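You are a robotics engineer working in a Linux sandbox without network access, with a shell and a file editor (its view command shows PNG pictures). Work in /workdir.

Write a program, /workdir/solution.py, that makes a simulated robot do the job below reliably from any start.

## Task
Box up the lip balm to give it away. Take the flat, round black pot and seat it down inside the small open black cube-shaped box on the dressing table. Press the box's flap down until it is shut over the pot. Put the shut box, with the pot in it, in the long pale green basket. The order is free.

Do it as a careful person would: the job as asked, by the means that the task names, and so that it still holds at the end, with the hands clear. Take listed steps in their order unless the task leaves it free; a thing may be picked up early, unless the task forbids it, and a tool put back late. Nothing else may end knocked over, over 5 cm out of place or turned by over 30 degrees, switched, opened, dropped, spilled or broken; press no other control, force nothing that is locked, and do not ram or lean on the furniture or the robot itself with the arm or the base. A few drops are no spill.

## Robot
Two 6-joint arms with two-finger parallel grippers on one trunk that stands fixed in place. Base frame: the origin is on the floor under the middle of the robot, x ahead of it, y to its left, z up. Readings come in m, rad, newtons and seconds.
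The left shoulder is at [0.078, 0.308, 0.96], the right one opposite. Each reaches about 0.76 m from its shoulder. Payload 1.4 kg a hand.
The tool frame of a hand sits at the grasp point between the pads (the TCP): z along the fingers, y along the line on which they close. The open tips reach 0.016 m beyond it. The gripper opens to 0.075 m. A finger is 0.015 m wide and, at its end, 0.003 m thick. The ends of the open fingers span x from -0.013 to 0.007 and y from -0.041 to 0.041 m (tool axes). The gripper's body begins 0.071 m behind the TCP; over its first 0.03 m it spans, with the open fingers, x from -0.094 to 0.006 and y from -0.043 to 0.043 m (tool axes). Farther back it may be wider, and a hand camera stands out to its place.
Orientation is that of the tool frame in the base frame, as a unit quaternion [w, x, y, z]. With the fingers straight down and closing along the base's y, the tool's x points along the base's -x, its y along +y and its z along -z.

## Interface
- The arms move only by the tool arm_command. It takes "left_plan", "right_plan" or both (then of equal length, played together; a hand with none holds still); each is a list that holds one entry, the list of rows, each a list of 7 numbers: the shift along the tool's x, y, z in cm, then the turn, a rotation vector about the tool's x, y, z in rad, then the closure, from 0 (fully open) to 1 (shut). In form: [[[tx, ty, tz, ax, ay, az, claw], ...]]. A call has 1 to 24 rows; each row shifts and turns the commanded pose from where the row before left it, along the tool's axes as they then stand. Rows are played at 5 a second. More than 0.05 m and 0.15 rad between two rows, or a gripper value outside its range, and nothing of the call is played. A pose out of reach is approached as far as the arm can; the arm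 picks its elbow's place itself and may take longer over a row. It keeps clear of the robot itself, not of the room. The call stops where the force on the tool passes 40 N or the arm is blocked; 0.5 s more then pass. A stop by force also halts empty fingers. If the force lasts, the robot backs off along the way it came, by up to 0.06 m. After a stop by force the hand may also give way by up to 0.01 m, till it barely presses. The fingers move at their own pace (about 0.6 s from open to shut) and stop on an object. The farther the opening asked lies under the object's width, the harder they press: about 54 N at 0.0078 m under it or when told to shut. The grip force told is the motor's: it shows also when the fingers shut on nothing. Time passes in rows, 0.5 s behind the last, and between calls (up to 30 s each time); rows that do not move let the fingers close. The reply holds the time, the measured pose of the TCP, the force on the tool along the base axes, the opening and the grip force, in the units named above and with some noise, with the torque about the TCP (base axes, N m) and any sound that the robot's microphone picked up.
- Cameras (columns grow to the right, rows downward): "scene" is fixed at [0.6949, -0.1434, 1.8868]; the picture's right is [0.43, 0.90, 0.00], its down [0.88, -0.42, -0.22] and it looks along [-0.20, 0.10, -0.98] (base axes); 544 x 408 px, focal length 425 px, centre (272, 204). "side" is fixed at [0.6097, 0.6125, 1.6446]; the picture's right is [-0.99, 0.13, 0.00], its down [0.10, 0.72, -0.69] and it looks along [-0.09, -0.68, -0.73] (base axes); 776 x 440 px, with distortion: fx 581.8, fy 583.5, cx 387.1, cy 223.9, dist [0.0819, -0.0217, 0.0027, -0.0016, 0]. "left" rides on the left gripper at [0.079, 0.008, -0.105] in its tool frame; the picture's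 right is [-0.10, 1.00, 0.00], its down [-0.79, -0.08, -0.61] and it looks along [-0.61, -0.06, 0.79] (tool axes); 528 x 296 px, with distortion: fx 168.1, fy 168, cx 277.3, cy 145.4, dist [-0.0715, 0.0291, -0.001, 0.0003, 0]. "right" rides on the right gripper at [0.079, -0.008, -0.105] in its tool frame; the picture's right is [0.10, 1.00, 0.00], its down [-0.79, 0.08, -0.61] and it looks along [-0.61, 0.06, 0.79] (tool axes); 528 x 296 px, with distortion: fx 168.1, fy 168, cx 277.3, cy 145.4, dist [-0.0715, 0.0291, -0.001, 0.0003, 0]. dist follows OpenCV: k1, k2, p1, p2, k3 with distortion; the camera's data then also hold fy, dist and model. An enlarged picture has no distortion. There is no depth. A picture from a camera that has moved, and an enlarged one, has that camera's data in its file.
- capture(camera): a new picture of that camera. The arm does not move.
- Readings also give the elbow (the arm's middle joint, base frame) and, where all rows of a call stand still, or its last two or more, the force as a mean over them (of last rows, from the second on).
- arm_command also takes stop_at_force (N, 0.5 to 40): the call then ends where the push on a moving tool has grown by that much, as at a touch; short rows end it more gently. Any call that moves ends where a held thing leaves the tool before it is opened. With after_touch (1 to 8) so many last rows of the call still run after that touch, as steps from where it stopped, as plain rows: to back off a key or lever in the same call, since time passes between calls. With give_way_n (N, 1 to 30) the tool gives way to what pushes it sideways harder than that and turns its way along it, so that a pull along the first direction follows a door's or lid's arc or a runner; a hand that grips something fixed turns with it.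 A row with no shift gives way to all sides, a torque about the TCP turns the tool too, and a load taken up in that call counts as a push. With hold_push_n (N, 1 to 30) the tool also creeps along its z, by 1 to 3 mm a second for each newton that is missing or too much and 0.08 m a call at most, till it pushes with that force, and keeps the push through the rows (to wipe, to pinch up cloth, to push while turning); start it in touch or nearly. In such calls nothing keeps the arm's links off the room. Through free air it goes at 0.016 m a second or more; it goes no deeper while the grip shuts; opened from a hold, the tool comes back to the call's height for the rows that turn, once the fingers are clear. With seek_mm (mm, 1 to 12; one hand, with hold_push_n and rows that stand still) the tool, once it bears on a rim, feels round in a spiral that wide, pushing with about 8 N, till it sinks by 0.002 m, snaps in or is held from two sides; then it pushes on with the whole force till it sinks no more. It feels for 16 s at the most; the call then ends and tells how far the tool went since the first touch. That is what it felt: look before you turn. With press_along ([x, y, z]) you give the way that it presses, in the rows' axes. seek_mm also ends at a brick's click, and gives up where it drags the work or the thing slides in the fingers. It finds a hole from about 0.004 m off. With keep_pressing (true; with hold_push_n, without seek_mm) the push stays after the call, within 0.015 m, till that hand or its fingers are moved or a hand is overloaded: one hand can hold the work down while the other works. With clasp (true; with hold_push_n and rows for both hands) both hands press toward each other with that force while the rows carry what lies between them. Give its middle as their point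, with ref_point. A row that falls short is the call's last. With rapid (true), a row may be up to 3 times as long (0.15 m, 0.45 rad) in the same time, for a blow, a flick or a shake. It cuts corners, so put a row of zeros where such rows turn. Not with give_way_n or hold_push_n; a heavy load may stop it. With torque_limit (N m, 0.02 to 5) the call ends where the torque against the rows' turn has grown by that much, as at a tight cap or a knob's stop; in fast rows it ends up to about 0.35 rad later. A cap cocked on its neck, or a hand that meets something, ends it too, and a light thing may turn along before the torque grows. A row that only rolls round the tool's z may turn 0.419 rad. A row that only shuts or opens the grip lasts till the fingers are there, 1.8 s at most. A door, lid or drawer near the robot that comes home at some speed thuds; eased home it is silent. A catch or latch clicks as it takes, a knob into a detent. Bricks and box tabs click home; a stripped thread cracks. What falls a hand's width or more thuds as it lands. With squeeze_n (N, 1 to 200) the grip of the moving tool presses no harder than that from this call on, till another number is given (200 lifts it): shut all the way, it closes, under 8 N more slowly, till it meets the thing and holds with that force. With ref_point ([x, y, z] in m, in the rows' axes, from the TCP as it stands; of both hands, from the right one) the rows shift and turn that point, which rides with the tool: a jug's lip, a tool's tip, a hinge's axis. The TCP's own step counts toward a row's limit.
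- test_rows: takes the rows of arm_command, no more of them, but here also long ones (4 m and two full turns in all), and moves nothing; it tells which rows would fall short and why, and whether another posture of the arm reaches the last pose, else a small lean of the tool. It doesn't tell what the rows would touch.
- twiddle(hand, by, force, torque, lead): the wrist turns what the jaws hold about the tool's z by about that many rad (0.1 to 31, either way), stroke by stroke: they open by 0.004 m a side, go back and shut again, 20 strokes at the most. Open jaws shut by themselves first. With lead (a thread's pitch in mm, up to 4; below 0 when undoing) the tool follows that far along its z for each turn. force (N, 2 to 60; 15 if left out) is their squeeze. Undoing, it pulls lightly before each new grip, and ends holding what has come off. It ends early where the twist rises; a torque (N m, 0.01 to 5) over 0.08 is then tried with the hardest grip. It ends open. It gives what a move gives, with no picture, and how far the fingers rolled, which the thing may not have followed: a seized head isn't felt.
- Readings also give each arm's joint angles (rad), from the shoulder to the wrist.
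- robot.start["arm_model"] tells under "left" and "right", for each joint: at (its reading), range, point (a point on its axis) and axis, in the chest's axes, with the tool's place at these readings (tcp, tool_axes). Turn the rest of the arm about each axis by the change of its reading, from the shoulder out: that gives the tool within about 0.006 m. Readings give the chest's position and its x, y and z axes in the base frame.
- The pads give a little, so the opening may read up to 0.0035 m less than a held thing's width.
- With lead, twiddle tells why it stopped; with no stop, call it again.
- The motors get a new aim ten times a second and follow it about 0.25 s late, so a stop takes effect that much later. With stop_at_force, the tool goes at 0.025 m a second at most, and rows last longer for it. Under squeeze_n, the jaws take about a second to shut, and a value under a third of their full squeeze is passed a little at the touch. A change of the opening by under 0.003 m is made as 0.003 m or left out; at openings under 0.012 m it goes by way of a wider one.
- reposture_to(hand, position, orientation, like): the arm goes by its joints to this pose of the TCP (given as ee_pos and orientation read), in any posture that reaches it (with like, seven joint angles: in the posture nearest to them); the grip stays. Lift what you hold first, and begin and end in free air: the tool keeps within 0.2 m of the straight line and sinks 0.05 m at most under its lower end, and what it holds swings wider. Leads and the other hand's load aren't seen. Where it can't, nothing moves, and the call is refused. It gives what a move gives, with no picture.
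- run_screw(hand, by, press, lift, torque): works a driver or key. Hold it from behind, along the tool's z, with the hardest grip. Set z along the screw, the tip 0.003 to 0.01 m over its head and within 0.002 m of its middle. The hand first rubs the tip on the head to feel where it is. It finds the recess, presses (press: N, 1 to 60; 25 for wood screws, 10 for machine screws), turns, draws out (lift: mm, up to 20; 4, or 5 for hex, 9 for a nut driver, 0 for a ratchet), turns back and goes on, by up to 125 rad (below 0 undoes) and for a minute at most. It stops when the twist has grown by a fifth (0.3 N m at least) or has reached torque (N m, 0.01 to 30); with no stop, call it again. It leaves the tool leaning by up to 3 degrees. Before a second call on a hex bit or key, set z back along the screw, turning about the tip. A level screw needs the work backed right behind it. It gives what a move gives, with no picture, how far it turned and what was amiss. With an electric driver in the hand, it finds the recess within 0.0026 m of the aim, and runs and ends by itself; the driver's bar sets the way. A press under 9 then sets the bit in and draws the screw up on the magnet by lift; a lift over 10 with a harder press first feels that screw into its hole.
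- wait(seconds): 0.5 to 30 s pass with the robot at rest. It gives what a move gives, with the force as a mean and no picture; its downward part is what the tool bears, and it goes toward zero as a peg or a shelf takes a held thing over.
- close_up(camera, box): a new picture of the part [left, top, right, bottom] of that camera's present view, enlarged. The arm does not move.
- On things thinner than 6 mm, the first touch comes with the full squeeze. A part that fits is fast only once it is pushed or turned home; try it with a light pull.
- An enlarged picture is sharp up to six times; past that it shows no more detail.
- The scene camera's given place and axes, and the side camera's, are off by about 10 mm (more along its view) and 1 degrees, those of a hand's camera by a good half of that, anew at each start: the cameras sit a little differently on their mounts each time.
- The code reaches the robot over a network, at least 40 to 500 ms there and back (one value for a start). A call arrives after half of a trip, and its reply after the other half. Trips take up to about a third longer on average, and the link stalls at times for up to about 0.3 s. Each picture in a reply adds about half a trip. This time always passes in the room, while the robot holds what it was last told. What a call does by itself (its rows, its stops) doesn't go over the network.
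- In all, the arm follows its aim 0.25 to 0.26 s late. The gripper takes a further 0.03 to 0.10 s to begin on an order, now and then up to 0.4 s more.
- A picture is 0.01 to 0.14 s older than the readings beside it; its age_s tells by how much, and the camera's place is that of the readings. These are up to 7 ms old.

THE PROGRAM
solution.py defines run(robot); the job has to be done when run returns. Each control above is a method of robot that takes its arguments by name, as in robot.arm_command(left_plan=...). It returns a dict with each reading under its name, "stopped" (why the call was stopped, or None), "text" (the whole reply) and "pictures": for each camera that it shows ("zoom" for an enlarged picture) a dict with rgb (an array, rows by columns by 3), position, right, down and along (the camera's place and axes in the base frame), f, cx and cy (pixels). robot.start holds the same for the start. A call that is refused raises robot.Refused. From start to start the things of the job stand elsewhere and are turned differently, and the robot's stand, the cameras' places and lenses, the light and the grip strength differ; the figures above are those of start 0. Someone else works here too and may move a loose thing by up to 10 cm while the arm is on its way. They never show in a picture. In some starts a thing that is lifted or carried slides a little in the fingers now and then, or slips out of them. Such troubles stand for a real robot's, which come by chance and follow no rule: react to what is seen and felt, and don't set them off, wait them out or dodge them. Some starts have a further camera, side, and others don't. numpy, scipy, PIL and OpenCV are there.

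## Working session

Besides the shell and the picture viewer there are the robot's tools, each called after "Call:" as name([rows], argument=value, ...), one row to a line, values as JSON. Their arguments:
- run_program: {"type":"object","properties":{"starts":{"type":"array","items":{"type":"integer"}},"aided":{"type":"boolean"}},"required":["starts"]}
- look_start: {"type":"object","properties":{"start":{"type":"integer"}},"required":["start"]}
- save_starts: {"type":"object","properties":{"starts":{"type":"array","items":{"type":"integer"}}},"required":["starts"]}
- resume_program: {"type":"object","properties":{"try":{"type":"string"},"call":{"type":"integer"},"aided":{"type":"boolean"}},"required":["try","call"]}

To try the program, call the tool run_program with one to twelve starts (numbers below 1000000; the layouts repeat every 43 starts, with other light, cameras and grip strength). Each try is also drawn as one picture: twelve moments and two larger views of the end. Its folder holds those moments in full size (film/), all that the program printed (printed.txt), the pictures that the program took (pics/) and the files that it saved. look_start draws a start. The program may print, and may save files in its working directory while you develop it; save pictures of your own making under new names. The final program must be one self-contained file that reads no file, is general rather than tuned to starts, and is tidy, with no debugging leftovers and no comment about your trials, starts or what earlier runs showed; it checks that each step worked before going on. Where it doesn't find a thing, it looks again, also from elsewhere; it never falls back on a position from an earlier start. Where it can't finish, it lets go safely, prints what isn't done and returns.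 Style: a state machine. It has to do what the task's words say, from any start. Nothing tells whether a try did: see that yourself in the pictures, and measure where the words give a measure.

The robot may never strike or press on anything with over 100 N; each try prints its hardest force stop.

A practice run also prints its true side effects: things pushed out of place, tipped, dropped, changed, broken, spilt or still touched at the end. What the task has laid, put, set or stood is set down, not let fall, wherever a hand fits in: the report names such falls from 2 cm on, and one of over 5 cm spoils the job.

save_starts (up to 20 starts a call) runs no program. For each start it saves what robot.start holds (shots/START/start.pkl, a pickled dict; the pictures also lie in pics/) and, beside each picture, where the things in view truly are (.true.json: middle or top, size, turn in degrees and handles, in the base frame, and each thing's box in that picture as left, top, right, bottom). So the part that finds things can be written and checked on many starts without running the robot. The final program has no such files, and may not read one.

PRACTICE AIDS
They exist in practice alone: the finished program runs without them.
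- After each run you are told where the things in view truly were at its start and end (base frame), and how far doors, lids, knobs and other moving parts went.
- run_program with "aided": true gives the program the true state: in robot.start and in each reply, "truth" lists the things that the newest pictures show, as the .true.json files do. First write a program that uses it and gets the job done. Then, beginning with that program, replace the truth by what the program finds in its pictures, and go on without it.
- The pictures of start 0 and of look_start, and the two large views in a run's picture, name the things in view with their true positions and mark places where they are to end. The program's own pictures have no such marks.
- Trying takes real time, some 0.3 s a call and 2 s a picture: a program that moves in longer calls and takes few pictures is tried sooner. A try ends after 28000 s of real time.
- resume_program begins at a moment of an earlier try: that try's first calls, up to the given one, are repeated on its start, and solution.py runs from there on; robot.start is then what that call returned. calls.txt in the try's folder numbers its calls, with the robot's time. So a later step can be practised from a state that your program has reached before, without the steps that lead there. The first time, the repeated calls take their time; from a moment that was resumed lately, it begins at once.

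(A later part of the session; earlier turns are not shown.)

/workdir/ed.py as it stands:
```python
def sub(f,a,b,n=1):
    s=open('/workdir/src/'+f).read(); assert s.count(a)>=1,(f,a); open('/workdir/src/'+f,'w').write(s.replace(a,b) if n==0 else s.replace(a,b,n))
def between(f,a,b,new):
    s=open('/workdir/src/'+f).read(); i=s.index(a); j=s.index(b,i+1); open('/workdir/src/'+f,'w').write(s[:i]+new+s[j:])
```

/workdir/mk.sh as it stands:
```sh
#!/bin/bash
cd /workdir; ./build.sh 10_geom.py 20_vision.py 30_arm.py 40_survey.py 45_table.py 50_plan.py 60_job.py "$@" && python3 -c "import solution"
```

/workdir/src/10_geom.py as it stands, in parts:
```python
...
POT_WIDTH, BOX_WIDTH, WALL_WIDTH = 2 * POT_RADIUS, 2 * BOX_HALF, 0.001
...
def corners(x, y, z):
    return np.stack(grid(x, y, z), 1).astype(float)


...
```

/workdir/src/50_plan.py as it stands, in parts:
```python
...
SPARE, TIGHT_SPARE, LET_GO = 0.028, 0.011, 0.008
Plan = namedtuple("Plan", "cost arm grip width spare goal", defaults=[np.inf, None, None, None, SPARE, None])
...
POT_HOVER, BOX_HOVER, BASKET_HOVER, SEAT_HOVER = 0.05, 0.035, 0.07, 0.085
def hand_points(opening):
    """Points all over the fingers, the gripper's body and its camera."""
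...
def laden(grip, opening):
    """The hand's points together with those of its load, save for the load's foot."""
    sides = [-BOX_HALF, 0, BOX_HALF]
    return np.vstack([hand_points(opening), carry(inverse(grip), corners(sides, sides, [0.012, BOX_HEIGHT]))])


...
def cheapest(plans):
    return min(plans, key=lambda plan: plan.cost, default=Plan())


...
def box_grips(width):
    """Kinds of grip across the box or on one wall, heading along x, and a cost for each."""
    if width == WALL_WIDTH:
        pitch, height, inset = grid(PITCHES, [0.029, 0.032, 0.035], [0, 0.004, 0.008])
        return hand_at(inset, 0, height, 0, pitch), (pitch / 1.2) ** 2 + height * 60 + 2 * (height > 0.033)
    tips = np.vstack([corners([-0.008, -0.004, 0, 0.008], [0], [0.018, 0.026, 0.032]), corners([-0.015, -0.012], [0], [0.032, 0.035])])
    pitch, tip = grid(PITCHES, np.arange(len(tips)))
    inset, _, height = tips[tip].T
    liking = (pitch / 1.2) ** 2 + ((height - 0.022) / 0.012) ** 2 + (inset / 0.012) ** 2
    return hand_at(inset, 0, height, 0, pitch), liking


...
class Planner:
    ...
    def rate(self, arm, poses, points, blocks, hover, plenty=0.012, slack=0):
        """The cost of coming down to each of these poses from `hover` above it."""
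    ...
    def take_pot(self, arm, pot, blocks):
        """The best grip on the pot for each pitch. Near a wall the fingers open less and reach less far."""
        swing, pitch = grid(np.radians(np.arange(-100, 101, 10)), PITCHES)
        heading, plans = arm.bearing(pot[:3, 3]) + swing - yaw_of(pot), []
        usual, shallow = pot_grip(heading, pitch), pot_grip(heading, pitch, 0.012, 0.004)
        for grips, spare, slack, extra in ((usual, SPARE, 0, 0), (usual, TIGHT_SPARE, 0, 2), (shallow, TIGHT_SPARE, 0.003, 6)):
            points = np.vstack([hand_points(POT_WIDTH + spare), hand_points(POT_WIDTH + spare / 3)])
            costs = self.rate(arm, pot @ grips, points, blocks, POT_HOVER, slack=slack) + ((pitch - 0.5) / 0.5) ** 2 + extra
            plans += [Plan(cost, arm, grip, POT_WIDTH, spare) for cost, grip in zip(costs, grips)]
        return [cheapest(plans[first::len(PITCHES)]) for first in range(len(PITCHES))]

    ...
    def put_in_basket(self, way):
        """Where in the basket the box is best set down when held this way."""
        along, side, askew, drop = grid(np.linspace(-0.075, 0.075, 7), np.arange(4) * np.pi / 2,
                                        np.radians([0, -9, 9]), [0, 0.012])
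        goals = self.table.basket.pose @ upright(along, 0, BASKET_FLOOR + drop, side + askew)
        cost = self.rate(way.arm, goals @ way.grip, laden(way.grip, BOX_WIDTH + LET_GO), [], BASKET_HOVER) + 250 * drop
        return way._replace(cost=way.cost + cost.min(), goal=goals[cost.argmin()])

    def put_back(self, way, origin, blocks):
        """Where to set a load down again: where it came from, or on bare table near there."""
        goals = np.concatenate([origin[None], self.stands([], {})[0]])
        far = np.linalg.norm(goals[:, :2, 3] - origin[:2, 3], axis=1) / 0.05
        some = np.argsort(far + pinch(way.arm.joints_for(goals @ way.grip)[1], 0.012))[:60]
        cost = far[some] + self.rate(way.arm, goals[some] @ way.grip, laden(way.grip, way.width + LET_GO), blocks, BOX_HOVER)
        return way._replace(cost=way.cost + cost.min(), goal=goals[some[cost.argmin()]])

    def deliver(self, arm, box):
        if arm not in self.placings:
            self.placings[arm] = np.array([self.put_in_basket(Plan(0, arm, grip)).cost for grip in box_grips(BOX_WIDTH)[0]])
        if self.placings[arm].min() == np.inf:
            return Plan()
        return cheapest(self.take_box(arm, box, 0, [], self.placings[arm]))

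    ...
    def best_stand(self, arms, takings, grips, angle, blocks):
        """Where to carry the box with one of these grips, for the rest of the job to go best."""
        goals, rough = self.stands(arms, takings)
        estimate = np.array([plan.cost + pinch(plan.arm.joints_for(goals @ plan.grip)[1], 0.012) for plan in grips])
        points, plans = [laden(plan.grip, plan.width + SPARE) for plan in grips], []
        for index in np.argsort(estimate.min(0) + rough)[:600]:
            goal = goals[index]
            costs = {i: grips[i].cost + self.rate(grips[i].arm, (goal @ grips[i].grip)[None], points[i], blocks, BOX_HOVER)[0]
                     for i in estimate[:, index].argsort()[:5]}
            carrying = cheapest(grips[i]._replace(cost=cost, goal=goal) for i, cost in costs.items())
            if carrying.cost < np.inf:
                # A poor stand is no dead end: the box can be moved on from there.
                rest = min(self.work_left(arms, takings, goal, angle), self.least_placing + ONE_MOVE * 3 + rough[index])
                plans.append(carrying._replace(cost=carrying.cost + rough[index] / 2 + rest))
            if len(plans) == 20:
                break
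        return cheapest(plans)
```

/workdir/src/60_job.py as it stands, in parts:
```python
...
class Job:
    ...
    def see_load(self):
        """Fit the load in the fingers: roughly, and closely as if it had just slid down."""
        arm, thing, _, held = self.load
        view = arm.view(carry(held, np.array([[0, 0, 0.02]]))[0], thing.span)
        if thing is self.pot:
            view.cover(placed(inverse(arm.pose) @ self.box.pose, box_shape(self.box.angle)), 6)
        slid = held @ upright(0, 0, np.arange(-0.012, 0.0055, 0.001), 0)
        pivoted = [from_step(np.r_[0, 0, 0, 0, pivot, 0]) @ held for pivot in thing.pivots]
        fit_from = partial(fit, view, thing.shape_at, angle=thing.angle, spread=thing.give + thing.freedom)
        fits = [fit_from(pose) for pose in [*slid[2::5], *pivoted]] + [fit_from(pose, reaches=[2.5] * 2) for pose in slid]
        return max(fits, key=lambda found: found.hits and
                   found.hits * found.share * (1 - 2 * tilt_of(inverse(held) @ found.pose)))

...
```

```bash
cd /workdir && python3 - <<'E'
from ed import *
sub('50_plan.py','''    tips = np.vstack([corners([-0.008, -0.004, 0, 0.008], [0], [0.018, 0.026, 0.032]), corners([-0.015, -0.012], [0], [0.032, 0.035])])
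''','''    tips = np.vstack([corners([-0.008, -0.004, 0, 0.008], [0], [0.018, 0.026, 0.032]),
                      corners([-0.015, -0.012], [0], [0.032, 0.035])])
''')
between('50_plan.py','''        for grips, spare, slack, extra in ((usual''','''            plans += [Plan(cost, arm, grip, POT_WIDTH''','''        ways = (usual, SPARE, 0, 0), (usual, TIGHT_SPARE, 0, 2), (shallow, TIGHT_SPARE, 0.003, 6)
        for grips, spare, slack, extra in ways:
            points = np.vstack([hand_points(POT_WIDTH + spare), hand_points(POT_WIDTH + spare / 3)])
            costs = self.rate(arm, pot @ grips, points, blocks, POT_HOVER, slack=slack)
            costs += ((pitch - 0.5) / 0.5) ** 2 + extra
''')
sub('50_plan.py','''        cost = far[some] + self.rate(way.arm, goals[some] @ way.grip, laden(way.grip, way.width + LET_GO), blocks, BOX_HOVER)
''','''        points = laden(way.grip, way.width + LET_GO)
        cost = far[some] + self.rate(way.arm, goals[some] @ way.grip, points, blocks, BOX_HOVER)
''')
sub('50_plan.py','''            self.placings[arm] = np.array([self.put_in_basket(Plan(0, arm, grip)).cost for grip in box_grips(BOX_WIDTH)[0]])
''','''            grips = box_grips(BOX_WIDTH)[0]
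            self.placings[arm] = np.array([self.put_in_basket(Plan(0, arm, grip)).cost for grip in grips])
''')
between('50_plan.py','''            goal = goals[index]
''','''            if carrying.cost < np.inf:''','''            goal, ways = goals[index], []
            for i in estimate[:, index].argsort()[:5]:
                cost = self.rate(grips[i].arm, (goal @ grips[i].grip)[None], points[i], blocks, BOX_HOVER)[0]
                ways.append(grips[i]._replace(cost=grips[i].cost + cost, goal=goal))
            carrying = cheapest(ways)
''')
sub('60_job.py','''        fits = [fit_from(pose) for pose in [*slid[2::5], *pivoted]] + [fit_from(pose, reaches=[2.5] * 2) for pose in slid]
''','''        fits = [fit_from(pose) for pose in [*slid[2::5], *pivoted]]
        fits += [fit_from(pose, reaches=[2.5, 2.5]) for pose in slid]
''')
E
awk 'length>120{print FILENAME":"FNR": "length}' src/[1-6]*.py; ./mk.sh && python3 t_160.py | tail -1 && ./mk.sh x_log.py
```

```text
13.409281723993292 right [ 0.555 -0.14   0.75 ] 14.999999999999998 5.914175945189353
```

Call:
run_program(starts=[160,193,204,215,226,237,248,259,270,281,292,303], aided=true)

```text
start 160: the program ran to its end; ended at 373 s after 152 calls; force stops 0; side effects: none; picture: runs/024_start160/film.png
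truly, at the start (base frame, m): lip balm pot middle [0.63, 0.2, 0.764], turned -90.0 degrees; lip balm box middle [0.6, 0.003, 0.77], turned 38.0 degrees; lip balm box flap middle [0.584, 0.023, 0.813], turned to 105.0 degrees (shut 0.0, open 170.0); give away basket top [0.736, -0.198, 0.752], turned -39.0 degrees; slim liquid lipstick wand cap middle [0.26, 0.794, 0.652], turned -9.0 degrees; slim liquid lipstick wand cap middle [0.242, 0.796, 0.651], turned 17.0 degrees
truly, at the end (base frame, m): lip balm pot middle [0.677, -0.15, 0.766], turned -122.0 degrees; lip balm box middle [0.676, -0.15, 0.773], turned -130.0 degrees; lip balm box flap middle [0.676, -0.15, 0.794], turned to -0.0 degrees (shut 0.0, open 170.0); give away basket top [0.736, -0.198, 0.752], turned -39.0 degrees; slim liquid lipstick wand cap middle [0.242, 0.796, 0.651], turned 17.0 degrees; slim liquid lipstick wand cap middle [0.26, 0.794, 0.652], turned -9.0 degrees; slim liquid lipstick wand cap middle [0.21, 0.8, 0.652], turned 0.0 degrees; slim liquid lipstick wand cap middle [0.25, 0.807, 0.652], turned -47.0 degrees; slim liquid lipstick wand cap middle [0.17, 0.803, 0.652], turned -32.0 degrees; lip palette box middle [0.291, 0.769, 0.64], turned 123.0 degrees; slim liquid lipstick wand cap middle [0.22, 0.812, 0.652], turned 35.0 degrees
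truly, parts that move: lip balm box flap turns from 0 (shut) to 170 (open) degrees: 105 at the start, -0 to 105.2 on the way, -0 at the end; lipstick carton flap turns from 0 (shut) to 170 (open) degrees: -0 at the start, -0 to -0 on the way, -0 at the end; lipstick twist barrel turns from 0 (shut) to 360 (open) degrees: -0 at the start, -0 to -0 on the way, -0 at the end; lipstick carton flap turns from 0 (shut) to 170 (open) degrees: -0 at the start, -0 to -0 on the way, -0 at the end; lipstick carton flap turns from 0 (shut) to 170 (open) degrees: -0 at the start, -0 to -0 on the way, -0 at the end; parcel scale tare button slides from 0 (shut) to 2 (open) mm: -0 at the start, -0 to -0 on the way, -0 at the end; right unit top drawer slides from 0 (shut) to 400 (open) mm: 0 at the start, 0 to 0 on the way, 0 at the end; lipstick twist barrel turns from 0 (shut) to 360 (open) degrees: -0 at the start, -0 to -0 on the way, -0 at the end
setbacks 0 moves 2 delivered True calls 152

start 193: the program ran to its end; ended at 292 s after 140 calls; force stops 0; side effects: none; picture: runs/024_start193/film.png
truly, at the start (base frame, m): lip balm pot middle [0.68, 0.2, 0.764], turned -90.0 degrees; lip balm box middle [0.637, -0.116, 0.77], turned 108.0 degrees; lip balm box flap middle [0.612, -0.124, 0.813], turned to 105.0 degrees (shut 0.0, open 170.0); give away basket top [0.798, -0.186, 0.752], turned 94.0 degrees
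truly, at the end (base frame, m): lip balm pot middle [0.801, -0.258, 0.766], turned -143.0 degrees; lip balm box middle [0.8, -0.259, 0.773], turned -178.0 degrees; lip balm box flap middle [0.8, -0.259, 0.794], turned to -0.0 degrees (shut 0.0, open 170.0); give away basket top [0.798, -0.186, 0.752], turned 94.0 degrees; slim liquid lipstick wand cap middle [0.292, 0.796, 0.651], turned 17.0 degrees; slim liquid lipstick wand cap middle [0.26, 0.8, 0.652], turned 0.0 degrees; slim liquid lipstick wand cap middle [0.31, 0.794, 0.652], turned -9.0 degrees; slim liquid lipstick wand cap middle [0.22, 0.803, 0.652], turned -32.0 degrees
truly, parts that move: lip balm box flap turns from 0 (shut) to 170 (open) degrees: 105 at the start, -0 to 105 on the way, -0 at the end; parcel scale tare button slides from 0 (shut) to 2 (open) mm: -0 at the start, -0 to -0 on the way, -0 at the end; right unit top drawer slides from 0 (shut) to 400 (open) mm: 0 at the start, 0 to 0 on the way, 0 at the end; lipstick carton flap turns from 0 (shut) to 170 (open) degrees: -0 at the start, -0 to -0 on the way, -0 at the end; lipstick carton flap turns from 0 (shut) to 170 (open) degrees: -0 at the start, -0 to -0 on the way, -0 at the end; lipstick carton flap turns from 0 (shut) to 170 (open) degrees: -0 at the start, -0 to -0 on the way, -0 at the end; cooler door turns from 0 (shut) to 115 (open) degrees: 0 at the start, 0 to 0 on the way, 0 at the end; right unit second drawer slides from 0 (shut) to 400 (open) mm: 0 at the start, 0 to 0 on the way, 0 at the end
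setbacks 0 moves 1 delivered True calls 140

start 204: the program ran to its end; ended at 327 s after 136 calls; force stops 0; side effects: none; picture: runs/024_start204/film.png
truly, at the start (base frame, m): lip balm pot middle [0.58, 0.2, 0.764], turned -90.0 degrees; lip balm box middle [0.55, -0.12, 0.77], turned 93.0 degrees; lip balm box flap middle [0.524, -0.122, 0.813], turned to 105.0 degrees (shut 0.0, open 170.0); give away basket top [0.681, -0.258, 0.752], turned 14.0 degrees; give away basket middle [0.681, -0.258, 0.778], turned 14.0 degrees; balm pot lid middle [0.58, 0.2, 0.774], turned -90.0 degrees; keep basket middle [0.58, 0.2, 0.778], turned -90.0 degrees
truly, at the end (base frame, m): lip balm pot middle [0.613, -0.277, 0.766], turned 137.0 degrees; lip balm box middle [0.612, -0.277, 0.773], turned 113.0 degrees; lip balm box flap middle [0.612, -0.277, 0.794], turned to 0.0 degrees (shut 0.0, open 170.0); give away basket top [0.681, -0.258, 0.752], turned 15.0 degrees; slim liquid lipstick wand cap middle [0.21, 0.794, 0.652], turned -9.0 degrees; slim liquid lipstick wand cap middle [0.192, 0.796, 0.651], turned 17.0 degrees; lip palette box middle [0.241, 0.769, 0.64], turned 123.0 degrees; slim liquid lipstick wand cap middle [0.2, 0.807, 0.652], turned -47.0 degrees; slim liquid lipstick wand cap middle [0.16, 0.8, 0.652], turned 0.0 degrees
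truly, parts that move: lip balm box flap turns from 0 (shut) to 170 (open) degrees: 105 at the start, -0 to 105 on the way, 0 at the end; parcel scale tare button slides from 0 (shut) to 2 (open) mm: -0 at the start, -0 to -0 on the way, -0 at the end; right unit top drawer slides from 0 (shut) to 400 (open) mm: 0 at the start, 0 to 0 on the way, 0 at the end; lipstick carton flap turns from 0 (shut) to 170 (open) degrees: -0 at the start, -0 to -0 on the way, -0 at the end; lipstick carton flap turns from 0 (shut) to 170 (open) degrees: -0 at the start, -0 to -0 on the way, -0 at the end; cooler door turns from 0 (shut) to 115 (open) degrees: 0 at the start, 0 to 0 on the way, 0 at the end; right unit second drawer slides from 0 (shut) to 400 (open) mm: 0 at the start, 0 to 0 on the way, 0 at the end
setbacks 0 moves 1 delivered True calls 136

start 215: the program ran to its end; ended at 277 s after 127 calls; force stops 0; side effects: none; picture: runs/024_start215/film.png
truly, at the start (base frame, m): lip balm pot middle [0.63, 0.15, 0.764], turned -90.0 degrees; lip balm box middle [0.71, -0.12, 0.77], turned -72.0 degrees; lip balm box flap middle [0.735, -0.112, 0.813], turned to 105.0 degrees (shut 0.0, open 170.0); give away basket top [0.629, -0.395, 0.752], turned 66.0 degrees
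truly, at the end (base frame, m): lip balm pot middle [0.608, -0.443, 0.766], turned 165.0 degrees; lip balm box middle [0.608, -0.443, 0.773], turned 156.0 degrees; lip balm box flap middle [0.608, -0.443, 0.794], turned to -0.0 degrees (shut 0.0, open 170.0); give away basket top [0.629, -0.395, 0.752], turned 66.0 degrees; slim liquid lipstick wand cap middle [0.242, 0.746, 0.651], turned 17.0 degrees; slim liquid lipstick wand cap middle [0.26, 0.744, 0.652], turned -9.0 degrees; slim liquid lipstick wand cap middle [0.21, 0.75, 0.652], turned 0.0 degrees; slim liquid lipstick wand cap middle [0.25, 0.757, 0.652], turned -47.0 degrees; slim liquid lipstick wand cap middle [0.17, 0.753, 0.652], turned -32.0 degrees; slim liquid lipstick wand cap middle [0.22, 0.762, 0.652], turned 35.0 degrees; balm pot lid middle [0.608, -0.443, 0.776], turned 165.0 degrees; slim liquid lipstick wand cap middle [0.236, 0.768, 0.652], turned -83.0 degrees; lip palette box middle [0.291, 0.719, 0.64], turned 123.0 degrees; short liquid lipstick wand cap middle [0.185, 0.754, 0.64], turned 19.0 degrees; slim liquid lipstick wand cap middle [0.26, 0.78, 0.652], turned -41.0 degrees; slim liquid lipstick wand cap middle [0.243, 0.781, 0.652], turned 32.0 degrees
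truly, parts that move: lip balm box flap turns from 0 (shut) to 170 (open) degrees: 105 at the start, -0 to 105 on the way, -0 at the end; parcel scale tare button slides from 0 (shut) to 2 (open) mm: -0 at the start, -0 to -0 on the way, -0 at the end; lipstick carton flap turns from 0 (shut) to 170 (open) degrees: -0 at the start, -0 to -0 on the way, -0 at the end; lipstick carton flap turns from 0 (shut) to 170 (open) degrees: -0 at the start, -0 to -0 on the way, -0 at the end; right unit top drawer slides from 0 (shut) to 400 (open) mm: 0 at the start, 0 to 0 on the way, 0 at the end; lipstick carton flap turns from 0 (shut) to 170 (open) degrees: -0 at the start, -0 to -0 on the way, -0 at the end; cooler door turns from 0 (shut) to 115 (open) degrees: 0 at the start, 0 to 0 on the way, 0 at the end; right unit second drawer slides from 0 (shut) to 400 (open) mm: 0 at the start, 0 to 0 on the way, 0 at the end
setbacks 0 moves 1 delivered True calls 127

start 226: the program ran to its end; ended at 207 s after 103 calls; force stops 0; side effects: none; picture: runs/024_start226/film.png
truly, at the start (base frame, m): lip balm pot middle [0.63, 0.2, 0.764], turned -90.0 degrees; lip balm box middle [0.541, 0.032, 0.77], turned 22.0 degrees; lip balm box flap middle [0.531, 0.056, 0.813], turned to 105.0 degrees (shut 0.0, open 170.0); give away basket top [0.732, -0.147, 0.752], turned -166.0 degrees; balm pot lid middle [0.63, 0.2, 0.774], turned -90.0 degrees; keep basket middle [0.63, 0.2, 0.778], turned -90.0 degrees
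truly, at the end (base frame, m): lip balm pot middle [0.659, -0.167, 0.766], turned -149.0 degrees; lip balm box middle [0.66, -0.167, 0.773], turned 14.0 degrees; lip balm box flap middle [0.66, -0.167, 0.794], turned to -0.0 degrees (shut 0.0, open 170.0); give away basket top [0.732, -0.147, 0.752], turned -166.0 degrees; slim liquid lipstick wand cap middle [0.242, 0.796, 0.651], turned 17.0 degrees; slim liquid lipstick wand cap middle [0.26, 0.794, 0.652], turned -9.0 degrees; slim liquid lipstick wand cap middle [0.21, 0.8, 0.652], turned 0.0 degrees; slim liquid lipstick wand cap middle [0.25, 0.807, 0.652], turned -47.0 degrees
truly, parts that move: lip balm box flap turns from 0 (shut) to 170 (open) degrees: 105 at the start, -0 to 105 on the way, -0 at the end; lipstick carton flap turns from 0 (shut) to 170 (open) degrees: -0 at the start, -0 to -0 on the way, -0 at the end; lipstick carton flap turns from 0 (shut) to 170 (open) degrees: -0 at the start, -0 to -0 on the way, -0 at the end; lipstick carton flap turns from 0 (shut) to 170 (open) degrees: -0 at the start, -0 to -0 on the way, -0 at the end; parcel scale tare button slides from 0 (shut) to 2 (open) mm: -0 at the start, -0 to -0 on the way, -0 at the end; right unit top drawer slides from 0 (shut) to 400 (open) mm: 0 at the start, 0 to 0 on the way, 0 at the end
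setbacks 0 moves 0 delivered True calls 103

start 237: the program ran to its end; ended at 338 s after 164 calls; force stops 0; side effects: none; picture: runs/024_start237/film.png
truly, at the start (base frame, m): lip balm pot middle [0.68, 0.15, 0.764], turned -90.0 degrees; lip balm box middle [0.642, -0.063, 0.77], turned 117.0 degrees; lip balm box flap middle [0.619, -0.075, 0.813], turned to 105.0 degrees (shut 0.0, open 170.0); give away basket top [0.649, -0.355, 0.752], turned 92.0 degrees; balm pot lid middle [0.68, 0.15, 0.774], turned -90.0 degrees; keep basket middle [0.68, 0.15, 0.778], turned -90.0 degrees
truly, at the end (base frame, m): lip balm pot middle [0.648, -0.306, 0.766], turned -153.0 degrees; lip balm box middle [0.647, -0.306, 0.773], turned -178.0 degrees; lip balm box flap middle [0.647, -0.306, 0.794], turned to 0.0 degrees (shut 0.0, open 170.0); give away basket top [0.649, -0.355, 0.752], turned 92.0 degrees; slim liquid lipstick wand cap middle [0.292, 0.746, 0.651], turned 17.0 degrees; slim liquid lipstick wand cap middle [0.26, 0.75, 0.652], turned 0.0 degrees; slim liquid lipstick wand cap middle [0.31, 0.744, 0.652], turned -9.0 degrees; slim liquid lipstick wand cap middle [0.22, 0.753, 0.652], turned -32.0 degrees; short liquid lipstick wand cap middle [0.271, 0.745, 0.641], turned 12.0 degrees; slim liquid lipstick wand cap middle [0.3, 0.757, 0.652], turned -47.0 degrees; slim liquid lipstick wand cap middle [0.27, 0.762, 0.652], turned 35.0 degrees; slim liquid lipstick wand cap middle [0.286, 0.768, 0.652], turned -83.0 degrees; short liquid lipstick wand cap middle [0.235, 0.754, 0.64], turned 19.0 degrees; lip palette box middle [0.341, 0.719, 0.64], turned 123.0 degrees; slim liquid lipstick wand cap middle [0.293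, 0.781, 0.652], turned 32.0 degrees; short liquid lipstick wand cap middle [0.313, 0.765, 0.642], turned -7.0 degrees
truly, parts that move: lip balm box flap turns from 0 (shut) to 170 (open) degrees: 105 at the start, -0 to 105.1 on the way, 0 at the end; lipstick carton flap turns from 0 (shut) to 170 (open) degrees: -0 at the start, -0 to -0 on the way, -0 at the end; lipstick carton flap turns from 0 (shut) to 170 (open) degrees: -0 at the start, -0 to -0 on the way, -0 at the end; lipstick carton flap turns from 0 (shut) to 170 (open) degrees: -0 at the start, -0 to -0 on the way, -0 at the end; right unit top drawer slides from 0 (shut) to 400 (open) mm: 0 at the start, 0 to 0 on the way, 0 at the end; parcel scale tare button slides from 0 (shut) to 2 (open) mm: -0 at the start, -0 to -0 on the way, -0 at the end; right unit second drawer slides from 0 (shut) to 400 (open) mm: 0 at the start, 0 to 0 on the way, 0 at the end
setbacks 0 moves 2 delivered True calls 164

start 248: the program ran to its end; ended at 290 s after 134 calls; force stops 0; side effects: none; picture: runs/024_start248/film.png
truly, at the start (base frame, m): lip balm pot middle [0.63, 0.2, 0.764], turned -90.0 degrees; lip balm box middle [0.69, 0.005, 0.77], turned 170.0 degrees; lip balm box flap middle [0.686, -0.021, 0.813], turned to 105.0 degrees (shut 0.0, open 170.0); give away basket top [0.748, -0.278, 0.752], turned 158.0 degrees; balm pot lid middle [0.63, 0.2, 0.774], turned -90.0 degrees; keep basket middle [0.63, 0.2, 0.778], turned -90.0 degrees
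truly, at the end (base frame, m): lip balm pot middle [0.679, -0.249, 0.766], turned -104.0 degrees; lip balm box middle [0.679, -0.249, 0.773], turned -119.0 degrees; lip balm box flap middle [0.679, -0.249, 0.794], turned to -0.0 degrees (shut 0.0, open 170.0); give away basket top [0.75, -0.278, 0.752], turned 159.0 degrees; lip palette box middle [0.291, 0.769, 0.64], turned 123.0 degrees
truly, parts that move: lip balm box flap turns from 0 (shut) to 170 (open) degrees: 105 at the start, -0 to 105 on the way, -0 at the end; lipstick carton flap turns from 0 (shut) to 170 (open) degrees: -0 at the start, -0 to -0 on the way, -0 at the end; lipstick carton flap turns from 0 (shut) to 170 (open) degrees: -0 at the start, -0 to -0 on the way, -0 at the end; lipstick carton flap turns from 0 (shut) to 170 (open) degrees: -0 at the start, -0 to -0 on the way, -0 at the end; parcel scale tare button slides from 0 (shut) to 2 (open) mm: -0 at the start, -0 to -0 on the way, -0 at the end; right unit top drawer slides from 0 (shut) to 400 (open) mm: 0 at the start, 0 to 0 on the way, 0 at the end; cooler door turns from 0 (shut) to 115 (open) degrees: 0 at the start, 0 to 0 on the way, 0 at the end; right unit second drawer slides from 0 (shut) to 400 (open) mm: 0 at the start, 0 to 0 on the way, 0 at the end
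setbacks 0 moves 1 delivered True calls 134

start 259: the program ran to its end; ended at 269 s after 128 calls; force stops 0; side effects: none; picture: runs/024_start259/film.png
truly, at the start (base frame, m): lip balm pot middle [0.68, 0.15, 0.764], turned -90.0 degrees; lip balm box middle [0.698, -0.189, 0.77], turned -15.0 degrees; lip balm box flap middle [0.705, -0.164, 0.813], turned to 105.0 degrees (shut 0.0, open 170.0); give away basket top [0.671, -0.408, 0.752], turned 7.0 degrees; give away basket middle [0.671, -0.408, 0.778], turned 7.0 degrees; slim liquid lipstick wand cap middle [0.31, 0.744, 0.652], turned -9.0 degrees; slim liquid lipstick wand cap middle [0.292, 0.746, 0.651], turned 17.0 degrees
truly, at the end (base frame, m): lip balm pot middle [0.599, -0.419, 0.766], turned -170.0 degrees; lip balm box middle [0.599, -0.419, 0.773], turned -160.0 degrees; lip balm box flap middle [0.599, -0.419, 0.794], turned to -0.0 degrees (shut 0.0, open 170.0); give away basket top [0.671, -0.408, 0.752], turned 7.0 degrees; slim liquid lipstick wand cap middle [0.26, 0.75, 0.652], turned 0.0 degrees; slim liquid lipstick wand cap middle [0.292, 0.746, 0.651], turned 17.0 degrees; slim liquid lipstick wand cap middle [0.31, 0.744, 0.652], turned -9.0 degrees; slim liquid lipstick wand cap middle [0.22, 0.753, 0.652], turned -32.0 degrees; slim liquid lipstick wand cap middle [0.3, 0.757, 0.652], turned -47.0 degrees; slim liquid lipstick wand cap middle [0.27, 0.762, 0.652], turned 35.0 degrees; slim liquid lipstick wand cap middle [0.286, 0.768, 0.652], turned -83.0 degrees; short liquid lipstick wand cap middle [0.235, 0.754, 0.64], turned 19.0 degrees; balm pot lid middle [0.599, -0.419, 0.776], turned -170.0 degrees; lip palette box middle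 [0.341, 0.719, 0.64], turned 123.0 degrees; slim liquid lipstick wand cap middle [0.293, 0.781, 0.652], turned 32.0 degrees; slim liquid lipstick wand cap middle [0.31, 0.78, 0.652], turned -41.0 degrees
truly, parts that move: lip balm box flap turns from 0 (shut) to 170 (open) degrees: 105 at the start, -0 to 105 on the way, -0 at the end; lipstick carton flap turns from 0 (shut) to 170 (open) degrees: -0 at the start, -0 to -0 on the way, -0 at the end; parcel scale tare button slides from 0 (shut) to 2 (open) mm: -0 at the start, -0 to -0 on the way, -0 at the end; right unit top drawer slides from 0 (shut) to 400 (open) mm: 0 at the start, 0 to 0 on the way, 0 at the end; lipstick carton flap turns from 0 (shut) to 170 (open) degrees: -0 at the start, -0 to -0 on the way, -0 at the end; lipstick carton flap turns from 0 (shut) to 170 (open) degrees: -0 at the start, -0 to -0 on the way, -0 at the end; cooler door turns from 0 (shut) to 115 (open) degrees: 0 at the start, 0 to 0 on the way, 0 at the end; right unit second drawer slides from 0 (shut) to 400 (open) mm: 0 at the start, 0 to 0 on the way, 0 at the end
setbacks 0 moves 1 delivered True calls 128

start 270: the program ran to its end; ended at 189 s after 95 calls; force stops 0; side effects: none; picture: runs/024_start270/film.png
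truly, at the start (base frame, m): lip balm pot middle [0.58, 0.2, 0.764], turned -90.0 degrees; lip balm box middle [0.524, -0.109, 0.77], turned -140.0 degrees; lip balm box flap middle [0.541, -0.129, 0.813], turned to 105.0 degrees (shut 0.0, open 170.0); give away basket top [0.648, -0.121, 0.752], turned 74.0 degrees; give away basket middle [0.648, -0.121, 0.778], turned 74.0 degrees; balm pot lid middle [0.58, 0.2, 0.774], turned -90.0 degrees; keep basket middle [0.58, 0.2, 0.778], turned -90.0 degrees
truly, at the end (base frame, m): lip balm pot middle [0.626, -0.193, 0.766], turned -178.0 degrees; lip balm box middle [0.626, -0.193, 0.773], turned 164.0 degrees; lip balm box flap middle [0.626, -0.193, 0.794], turned to -0.0 degrees (shut 0.0, open 170.0); give away basket top [0.648, -0.121, 0.752], turned 74.0 degrees; slim liquid lipstick wand cap middle [0.21, 0.794, 0.652], turned -9.0 degrees; slim liquid lipstick wand cap middle [0.192, 0.796, 0.651], turned 17.0 degrees; slim liquid lipstick wand cap middle [0.2, 0.807, 0.652], turned -47.0 degrees; slim liquid lipstick wand cap middle [0.16, 0.8, 0.652], turned 0.0 degrees; lip palette box middle [0.241, 0.769, 0.64], turned 123.0 degrees; slim liquid lipstick wand cap middle [0.17, 0.812, 0.652], turned 35.0 degrees; slim liquid lipstick wand cap middle [0.186, 0.818, 0.652], turned -83.0 degrees
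truly, parts that move: lip balm box flap turns from 0 (shut) to 170 (open) degrees: 105 at the start, -0 to 105 on the way, -0 at the end; lipstick carton flap turns from 0 (shut) to 170 (open) degrees: -0 at the start, -0 to -0 on the way, -0 at the end; lipstick twist barrel turns from 0 (shut) to 360 (open) degrees: -0 at the start, -0 to -0 on the way, -0 at the end; lipstick carton flap turns from 0 (shut) to 170 (open) degrees: -0 at the start, -0 to -0 on the way, -0 at the end; lipstick twist barrel turns from 0 (shut) to 360 (open) degrees: -0 at the start, -0 to -0 on the way, -0 at the end; lipstick twist barrel turns from 0 (shut) to 360 (open) degrees: -0 at the start, -0 to -0 on the way, -0 at the end; parcel scale tare button slides from 0 (shut) to 2 (open) mm: -0 at the start, -0 to -0 on the way, -0 at the end; right unit top drawer slides from 0 (shut) to 400 (open) mm: 0 at the start, 0 to 0 on the way, 0 at the end
setbacks 0 moves 0 delivered True calls 95

start 281: the program ran to its end; ended at 297 s after 137 calls; force stops 0; side effects: none; picture: runs/024_start281/film.png
truly, at the start (base frame, m): lip balm pot middle [0.68, 0.2, 0.764], turned -90.0 degrees; lip balm box middle [0.646, -0.113, 0.77], turned 60.0 degrees; lip balm box flap middle [0.623, -0.1, 0.813], turned to 105.0 degrees (shut 0.0, open 170.0); give away basket top [0.82, -0.22, 0.752], turned 135.0 degrees
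truly, at the end (base frame, m): lip balm pot middle [0.77, -0.164, 0.766], turned -112.0 degrees; lip balm box middle [0.77, -0.165, 0.773], turned -145.0 degrees; lip balm box flap middle [0.77, -0.165, 0.794], turned to -0.0 degrees (shut 0.0, open 170.0); give away basket top [0.82, -0.22, 0.752], turned 135.0 degrees
truly, parts that move: lip balm box flap turns from 0 (shut) to 170 (open) degrees: 105 at the start, -0 to 105.1 on the way, -0 at the end; parcel scale tare button slides from 0 (shut) to 2 (open) mm: -0 at the start, -0 to -0 on the way, -0 at the end; right unit top drawer slides from 0 (shut) to 400 (open) mm: 0 at the start, 0 to 0 on the way, 0 at the end; lipstick carton flap turns from 0 (shut) to 170 (open) degrees: -0 at the start, -0 to -0 on the way, -0 at the end; lipstick twist barrel turns from 0 (shut) to 360 (open) degrees: -0 at the start, -0 to -0 on the way, -0 at the end; lipstick twist barrel turns from 0 (shut) to 360 (open) degrees: -0 at the start, -0 to -0 on the way, -0 at the end; lipstick carton flap turns from 0 (shut) to 170 (open) degrees: -0 at the start, -0 to -0 on the way, -0 at the end; lipstick carton flap turns from 0 (shut) to 170 (open) degrees: -0 at the start, -0 to -0 on the way, -0 at the end
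setbacks 0 moves 1 delivered True calls 137

start 292: the program ran to its end; ended at 277 s after 128 calls; force stops 0; side effects: none; picture: runs/024_start292/film.png
truly, at the start (base frame, m): lip balm pot middle [0.58, 0.15, 0.764], turned -90.0 degrees; lip balm box middle [0.663, -0.158, 0.77], turned 133.0 degrees; lip balm box flap middle [0.644, -0.176, 0.813], turned to 105.0 degrees (shut 0.0, open 170.0); give away basket top [0.583, -0.34, 0.752], turned -65.0 degrees; give away basket middle [0.583, -0.34, 0.778], turned -65.0 degrees; balm pot lid middle [0.58, 0.15, 0.774], turned -90.0 degrees; keep basket middle [0.58, 0.15, 0.778], turned -90.0 degrees
truly, at the end (base frame, m): lip balm pot middle [0.565, -0.296, 0.766], turned -129.0 degrees; lip balm box middle [0.565, -0.297, 0.773], turned -156.0 degrees; lip balm box flap middle [0.565, -0.297, 0.794], turned to -0.0 degrees (shut 0.0, open 170.0); give away basket top [0.583, -0.34, 0.752], turned -65.0 degrees; slim liquid lipstick wand cap middle [0.21, 0.744, 0.652], turned -9.0 degrees; slim liquid lipstick wand cap middle [0.192, 0.746, 0.651], turned 17.0 degrees; slim liquid lipstick wand cap middle [0.2, 0.757, 0.652], turned -47.0 degrees; slim liquid lipstick wand cap middle [0.16, 0.75, 0.652], turned 0.0 degrees; lip palette box middle [0.241, 0.719, 0.64], turned 123.0 degrees; slim liquid lipstick wand cap middle [0.186, 0.768, 0.652], turned -83.0 degrees; slim liquid lipstick wand cap middle [0.17, 0.762, 0.652], turned 35.0 degrees; give away basket middle [0.583, -0.34, 0.778], turned -65.0 degrees; balm pot lid middle [0.565, -0.296, 0.776], turned -129.0 degrees; slim liquid lipstick wand cap middle [0.12, 0.753, 0.652], turned -32.0 degrees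; slim liquid lipstick wand cap middle [0.244, 0.779, 0.65], turned 50.0 degrees; slim liquid lipstick wand cap middle [0.21, 0.78, 0.652], turned -41.0 degrees
truly, parts that move: lip balm box flap turns from 0 (shut) to 170 (open) degrees: 105 at the start, -0 to 105 on the way, -0 at the end; parcel scale tare button slides from 0 (shut) to 2 (open) mm: -0 at the start, -0 to -0 on the way, -0 at the end; lipstick carton flap turns from 0 (shut) to 170 (open) degrees: -0 at the start, -0 to -0 on the way, -0 at the end; lipstick carton flap turns from 0 (shut) to 170 (open) degrees: -0 at the start, -0 to -0 on the way, -0 at the end; right unit top drawer slides from 0 (shut) to 400 (open) mm: 0 at the start, 0 to 0 on the way, 0 at the end; cooler door turns from 0 (shut) to 115 (open) degrees: 0 at the start, 0 to 0 on the way, 0 at the end; right unit second drawer slides from 0 (shut) to 400 (open) mm: 0 at the start, 0 to 0 on the way, 0 at the end
setbacks 0 moves 1 delivered True calls 128

start 303: the program ran to its end; ended at 279 s after 127 calls; force stops 0; side effects: none; picture: runs/024_start303/film.png
truly, at the start (base frame, m): lip balm pot middle [0.58, 0.2, 0.764], turned -90.0 degrees; lip balm box middle [0.671, -0.015, 0.77], turned 89.0 degrees; lip balm box flap middle [0.645, -0.014, 0.813], turned to 105.0 degrees (shut 0.0, open 170.0); give away basket top [0.59, -0.161, 0.752], turned 164.0 degrees; give away basket middle [0.59, -0.161, 0.778], turned 164.0 degrees
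truly, at the end (base frame, m): lip balm pot middle [0.542, -0.147, 0.766], turned -84.0 degrees; lip balm box middle [0.543, -0.147, 0.773], turned -106.0 degrees; lip balm box flap middle [0.543, -0.147, 0.794], turned to 0.0 degrees (shut 0.0, open 170.0); give away basket top [0.59, -0.161, 0.752], turned 164.0 degrees; slim liquid lipstick wand cap middle [0.21, 0.794, 0.652], turned -9.0 degrees; slim liquid lipstick wand cap middle [0.192, 0.796, 0.651], turned 17.0 degrees; slim liquid lipstick wand cap middle [0.2, 0.807, 0.652], turned -47.0 degrees; slim liquid lipstick wand cap middle [0.16, 0.8, 0.652], turned 0.0 degrees; lip palette box middle [0.241, 0.769, 0.64], turned 123.0 degrees; slim liquid lipstick wand cap middle [0.17, 0.812, 0.652], turned 35.0 degrees
truly, parts that move: lip balm box flap turns from 0 (shut) to 170 (open) degrees: 105 at the start, -0 to 105 on the way, 0 at the end; parcel scale tare button slides from 0 (shut) to 2 (open) mm: -0 at the start, -0 to -0 on the way, -0 at the end; lipstick carton flap turns from 0 (shut) to 170 (open) degrees: -0 at the start, -0 to -0 on the way, -0 at the end; lipstick carton flap turns from 0 (shut) to 170 (open) degrees: -0 at the start, -0 to -0 on the way, -0 at the end; lipstick carton flap turns from 0 (shut) to 170 (open) degrees: -0 at the start, -0 to -0 on the way, -0 at the end; right unit top drawer slides from 0 (shut) to 400 (open) mm: 0 at the start, 0 to 0 on the way, 0 at the end
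setbacks 0 moves 1 delivered True calls 127
```

```bash
cd /workdir && ./mk.sh && cp solution.py solution_025.py && cp -r src src_025 && grep -c "truth\|DEV\|pickle" solution.py
```

```text
0
```

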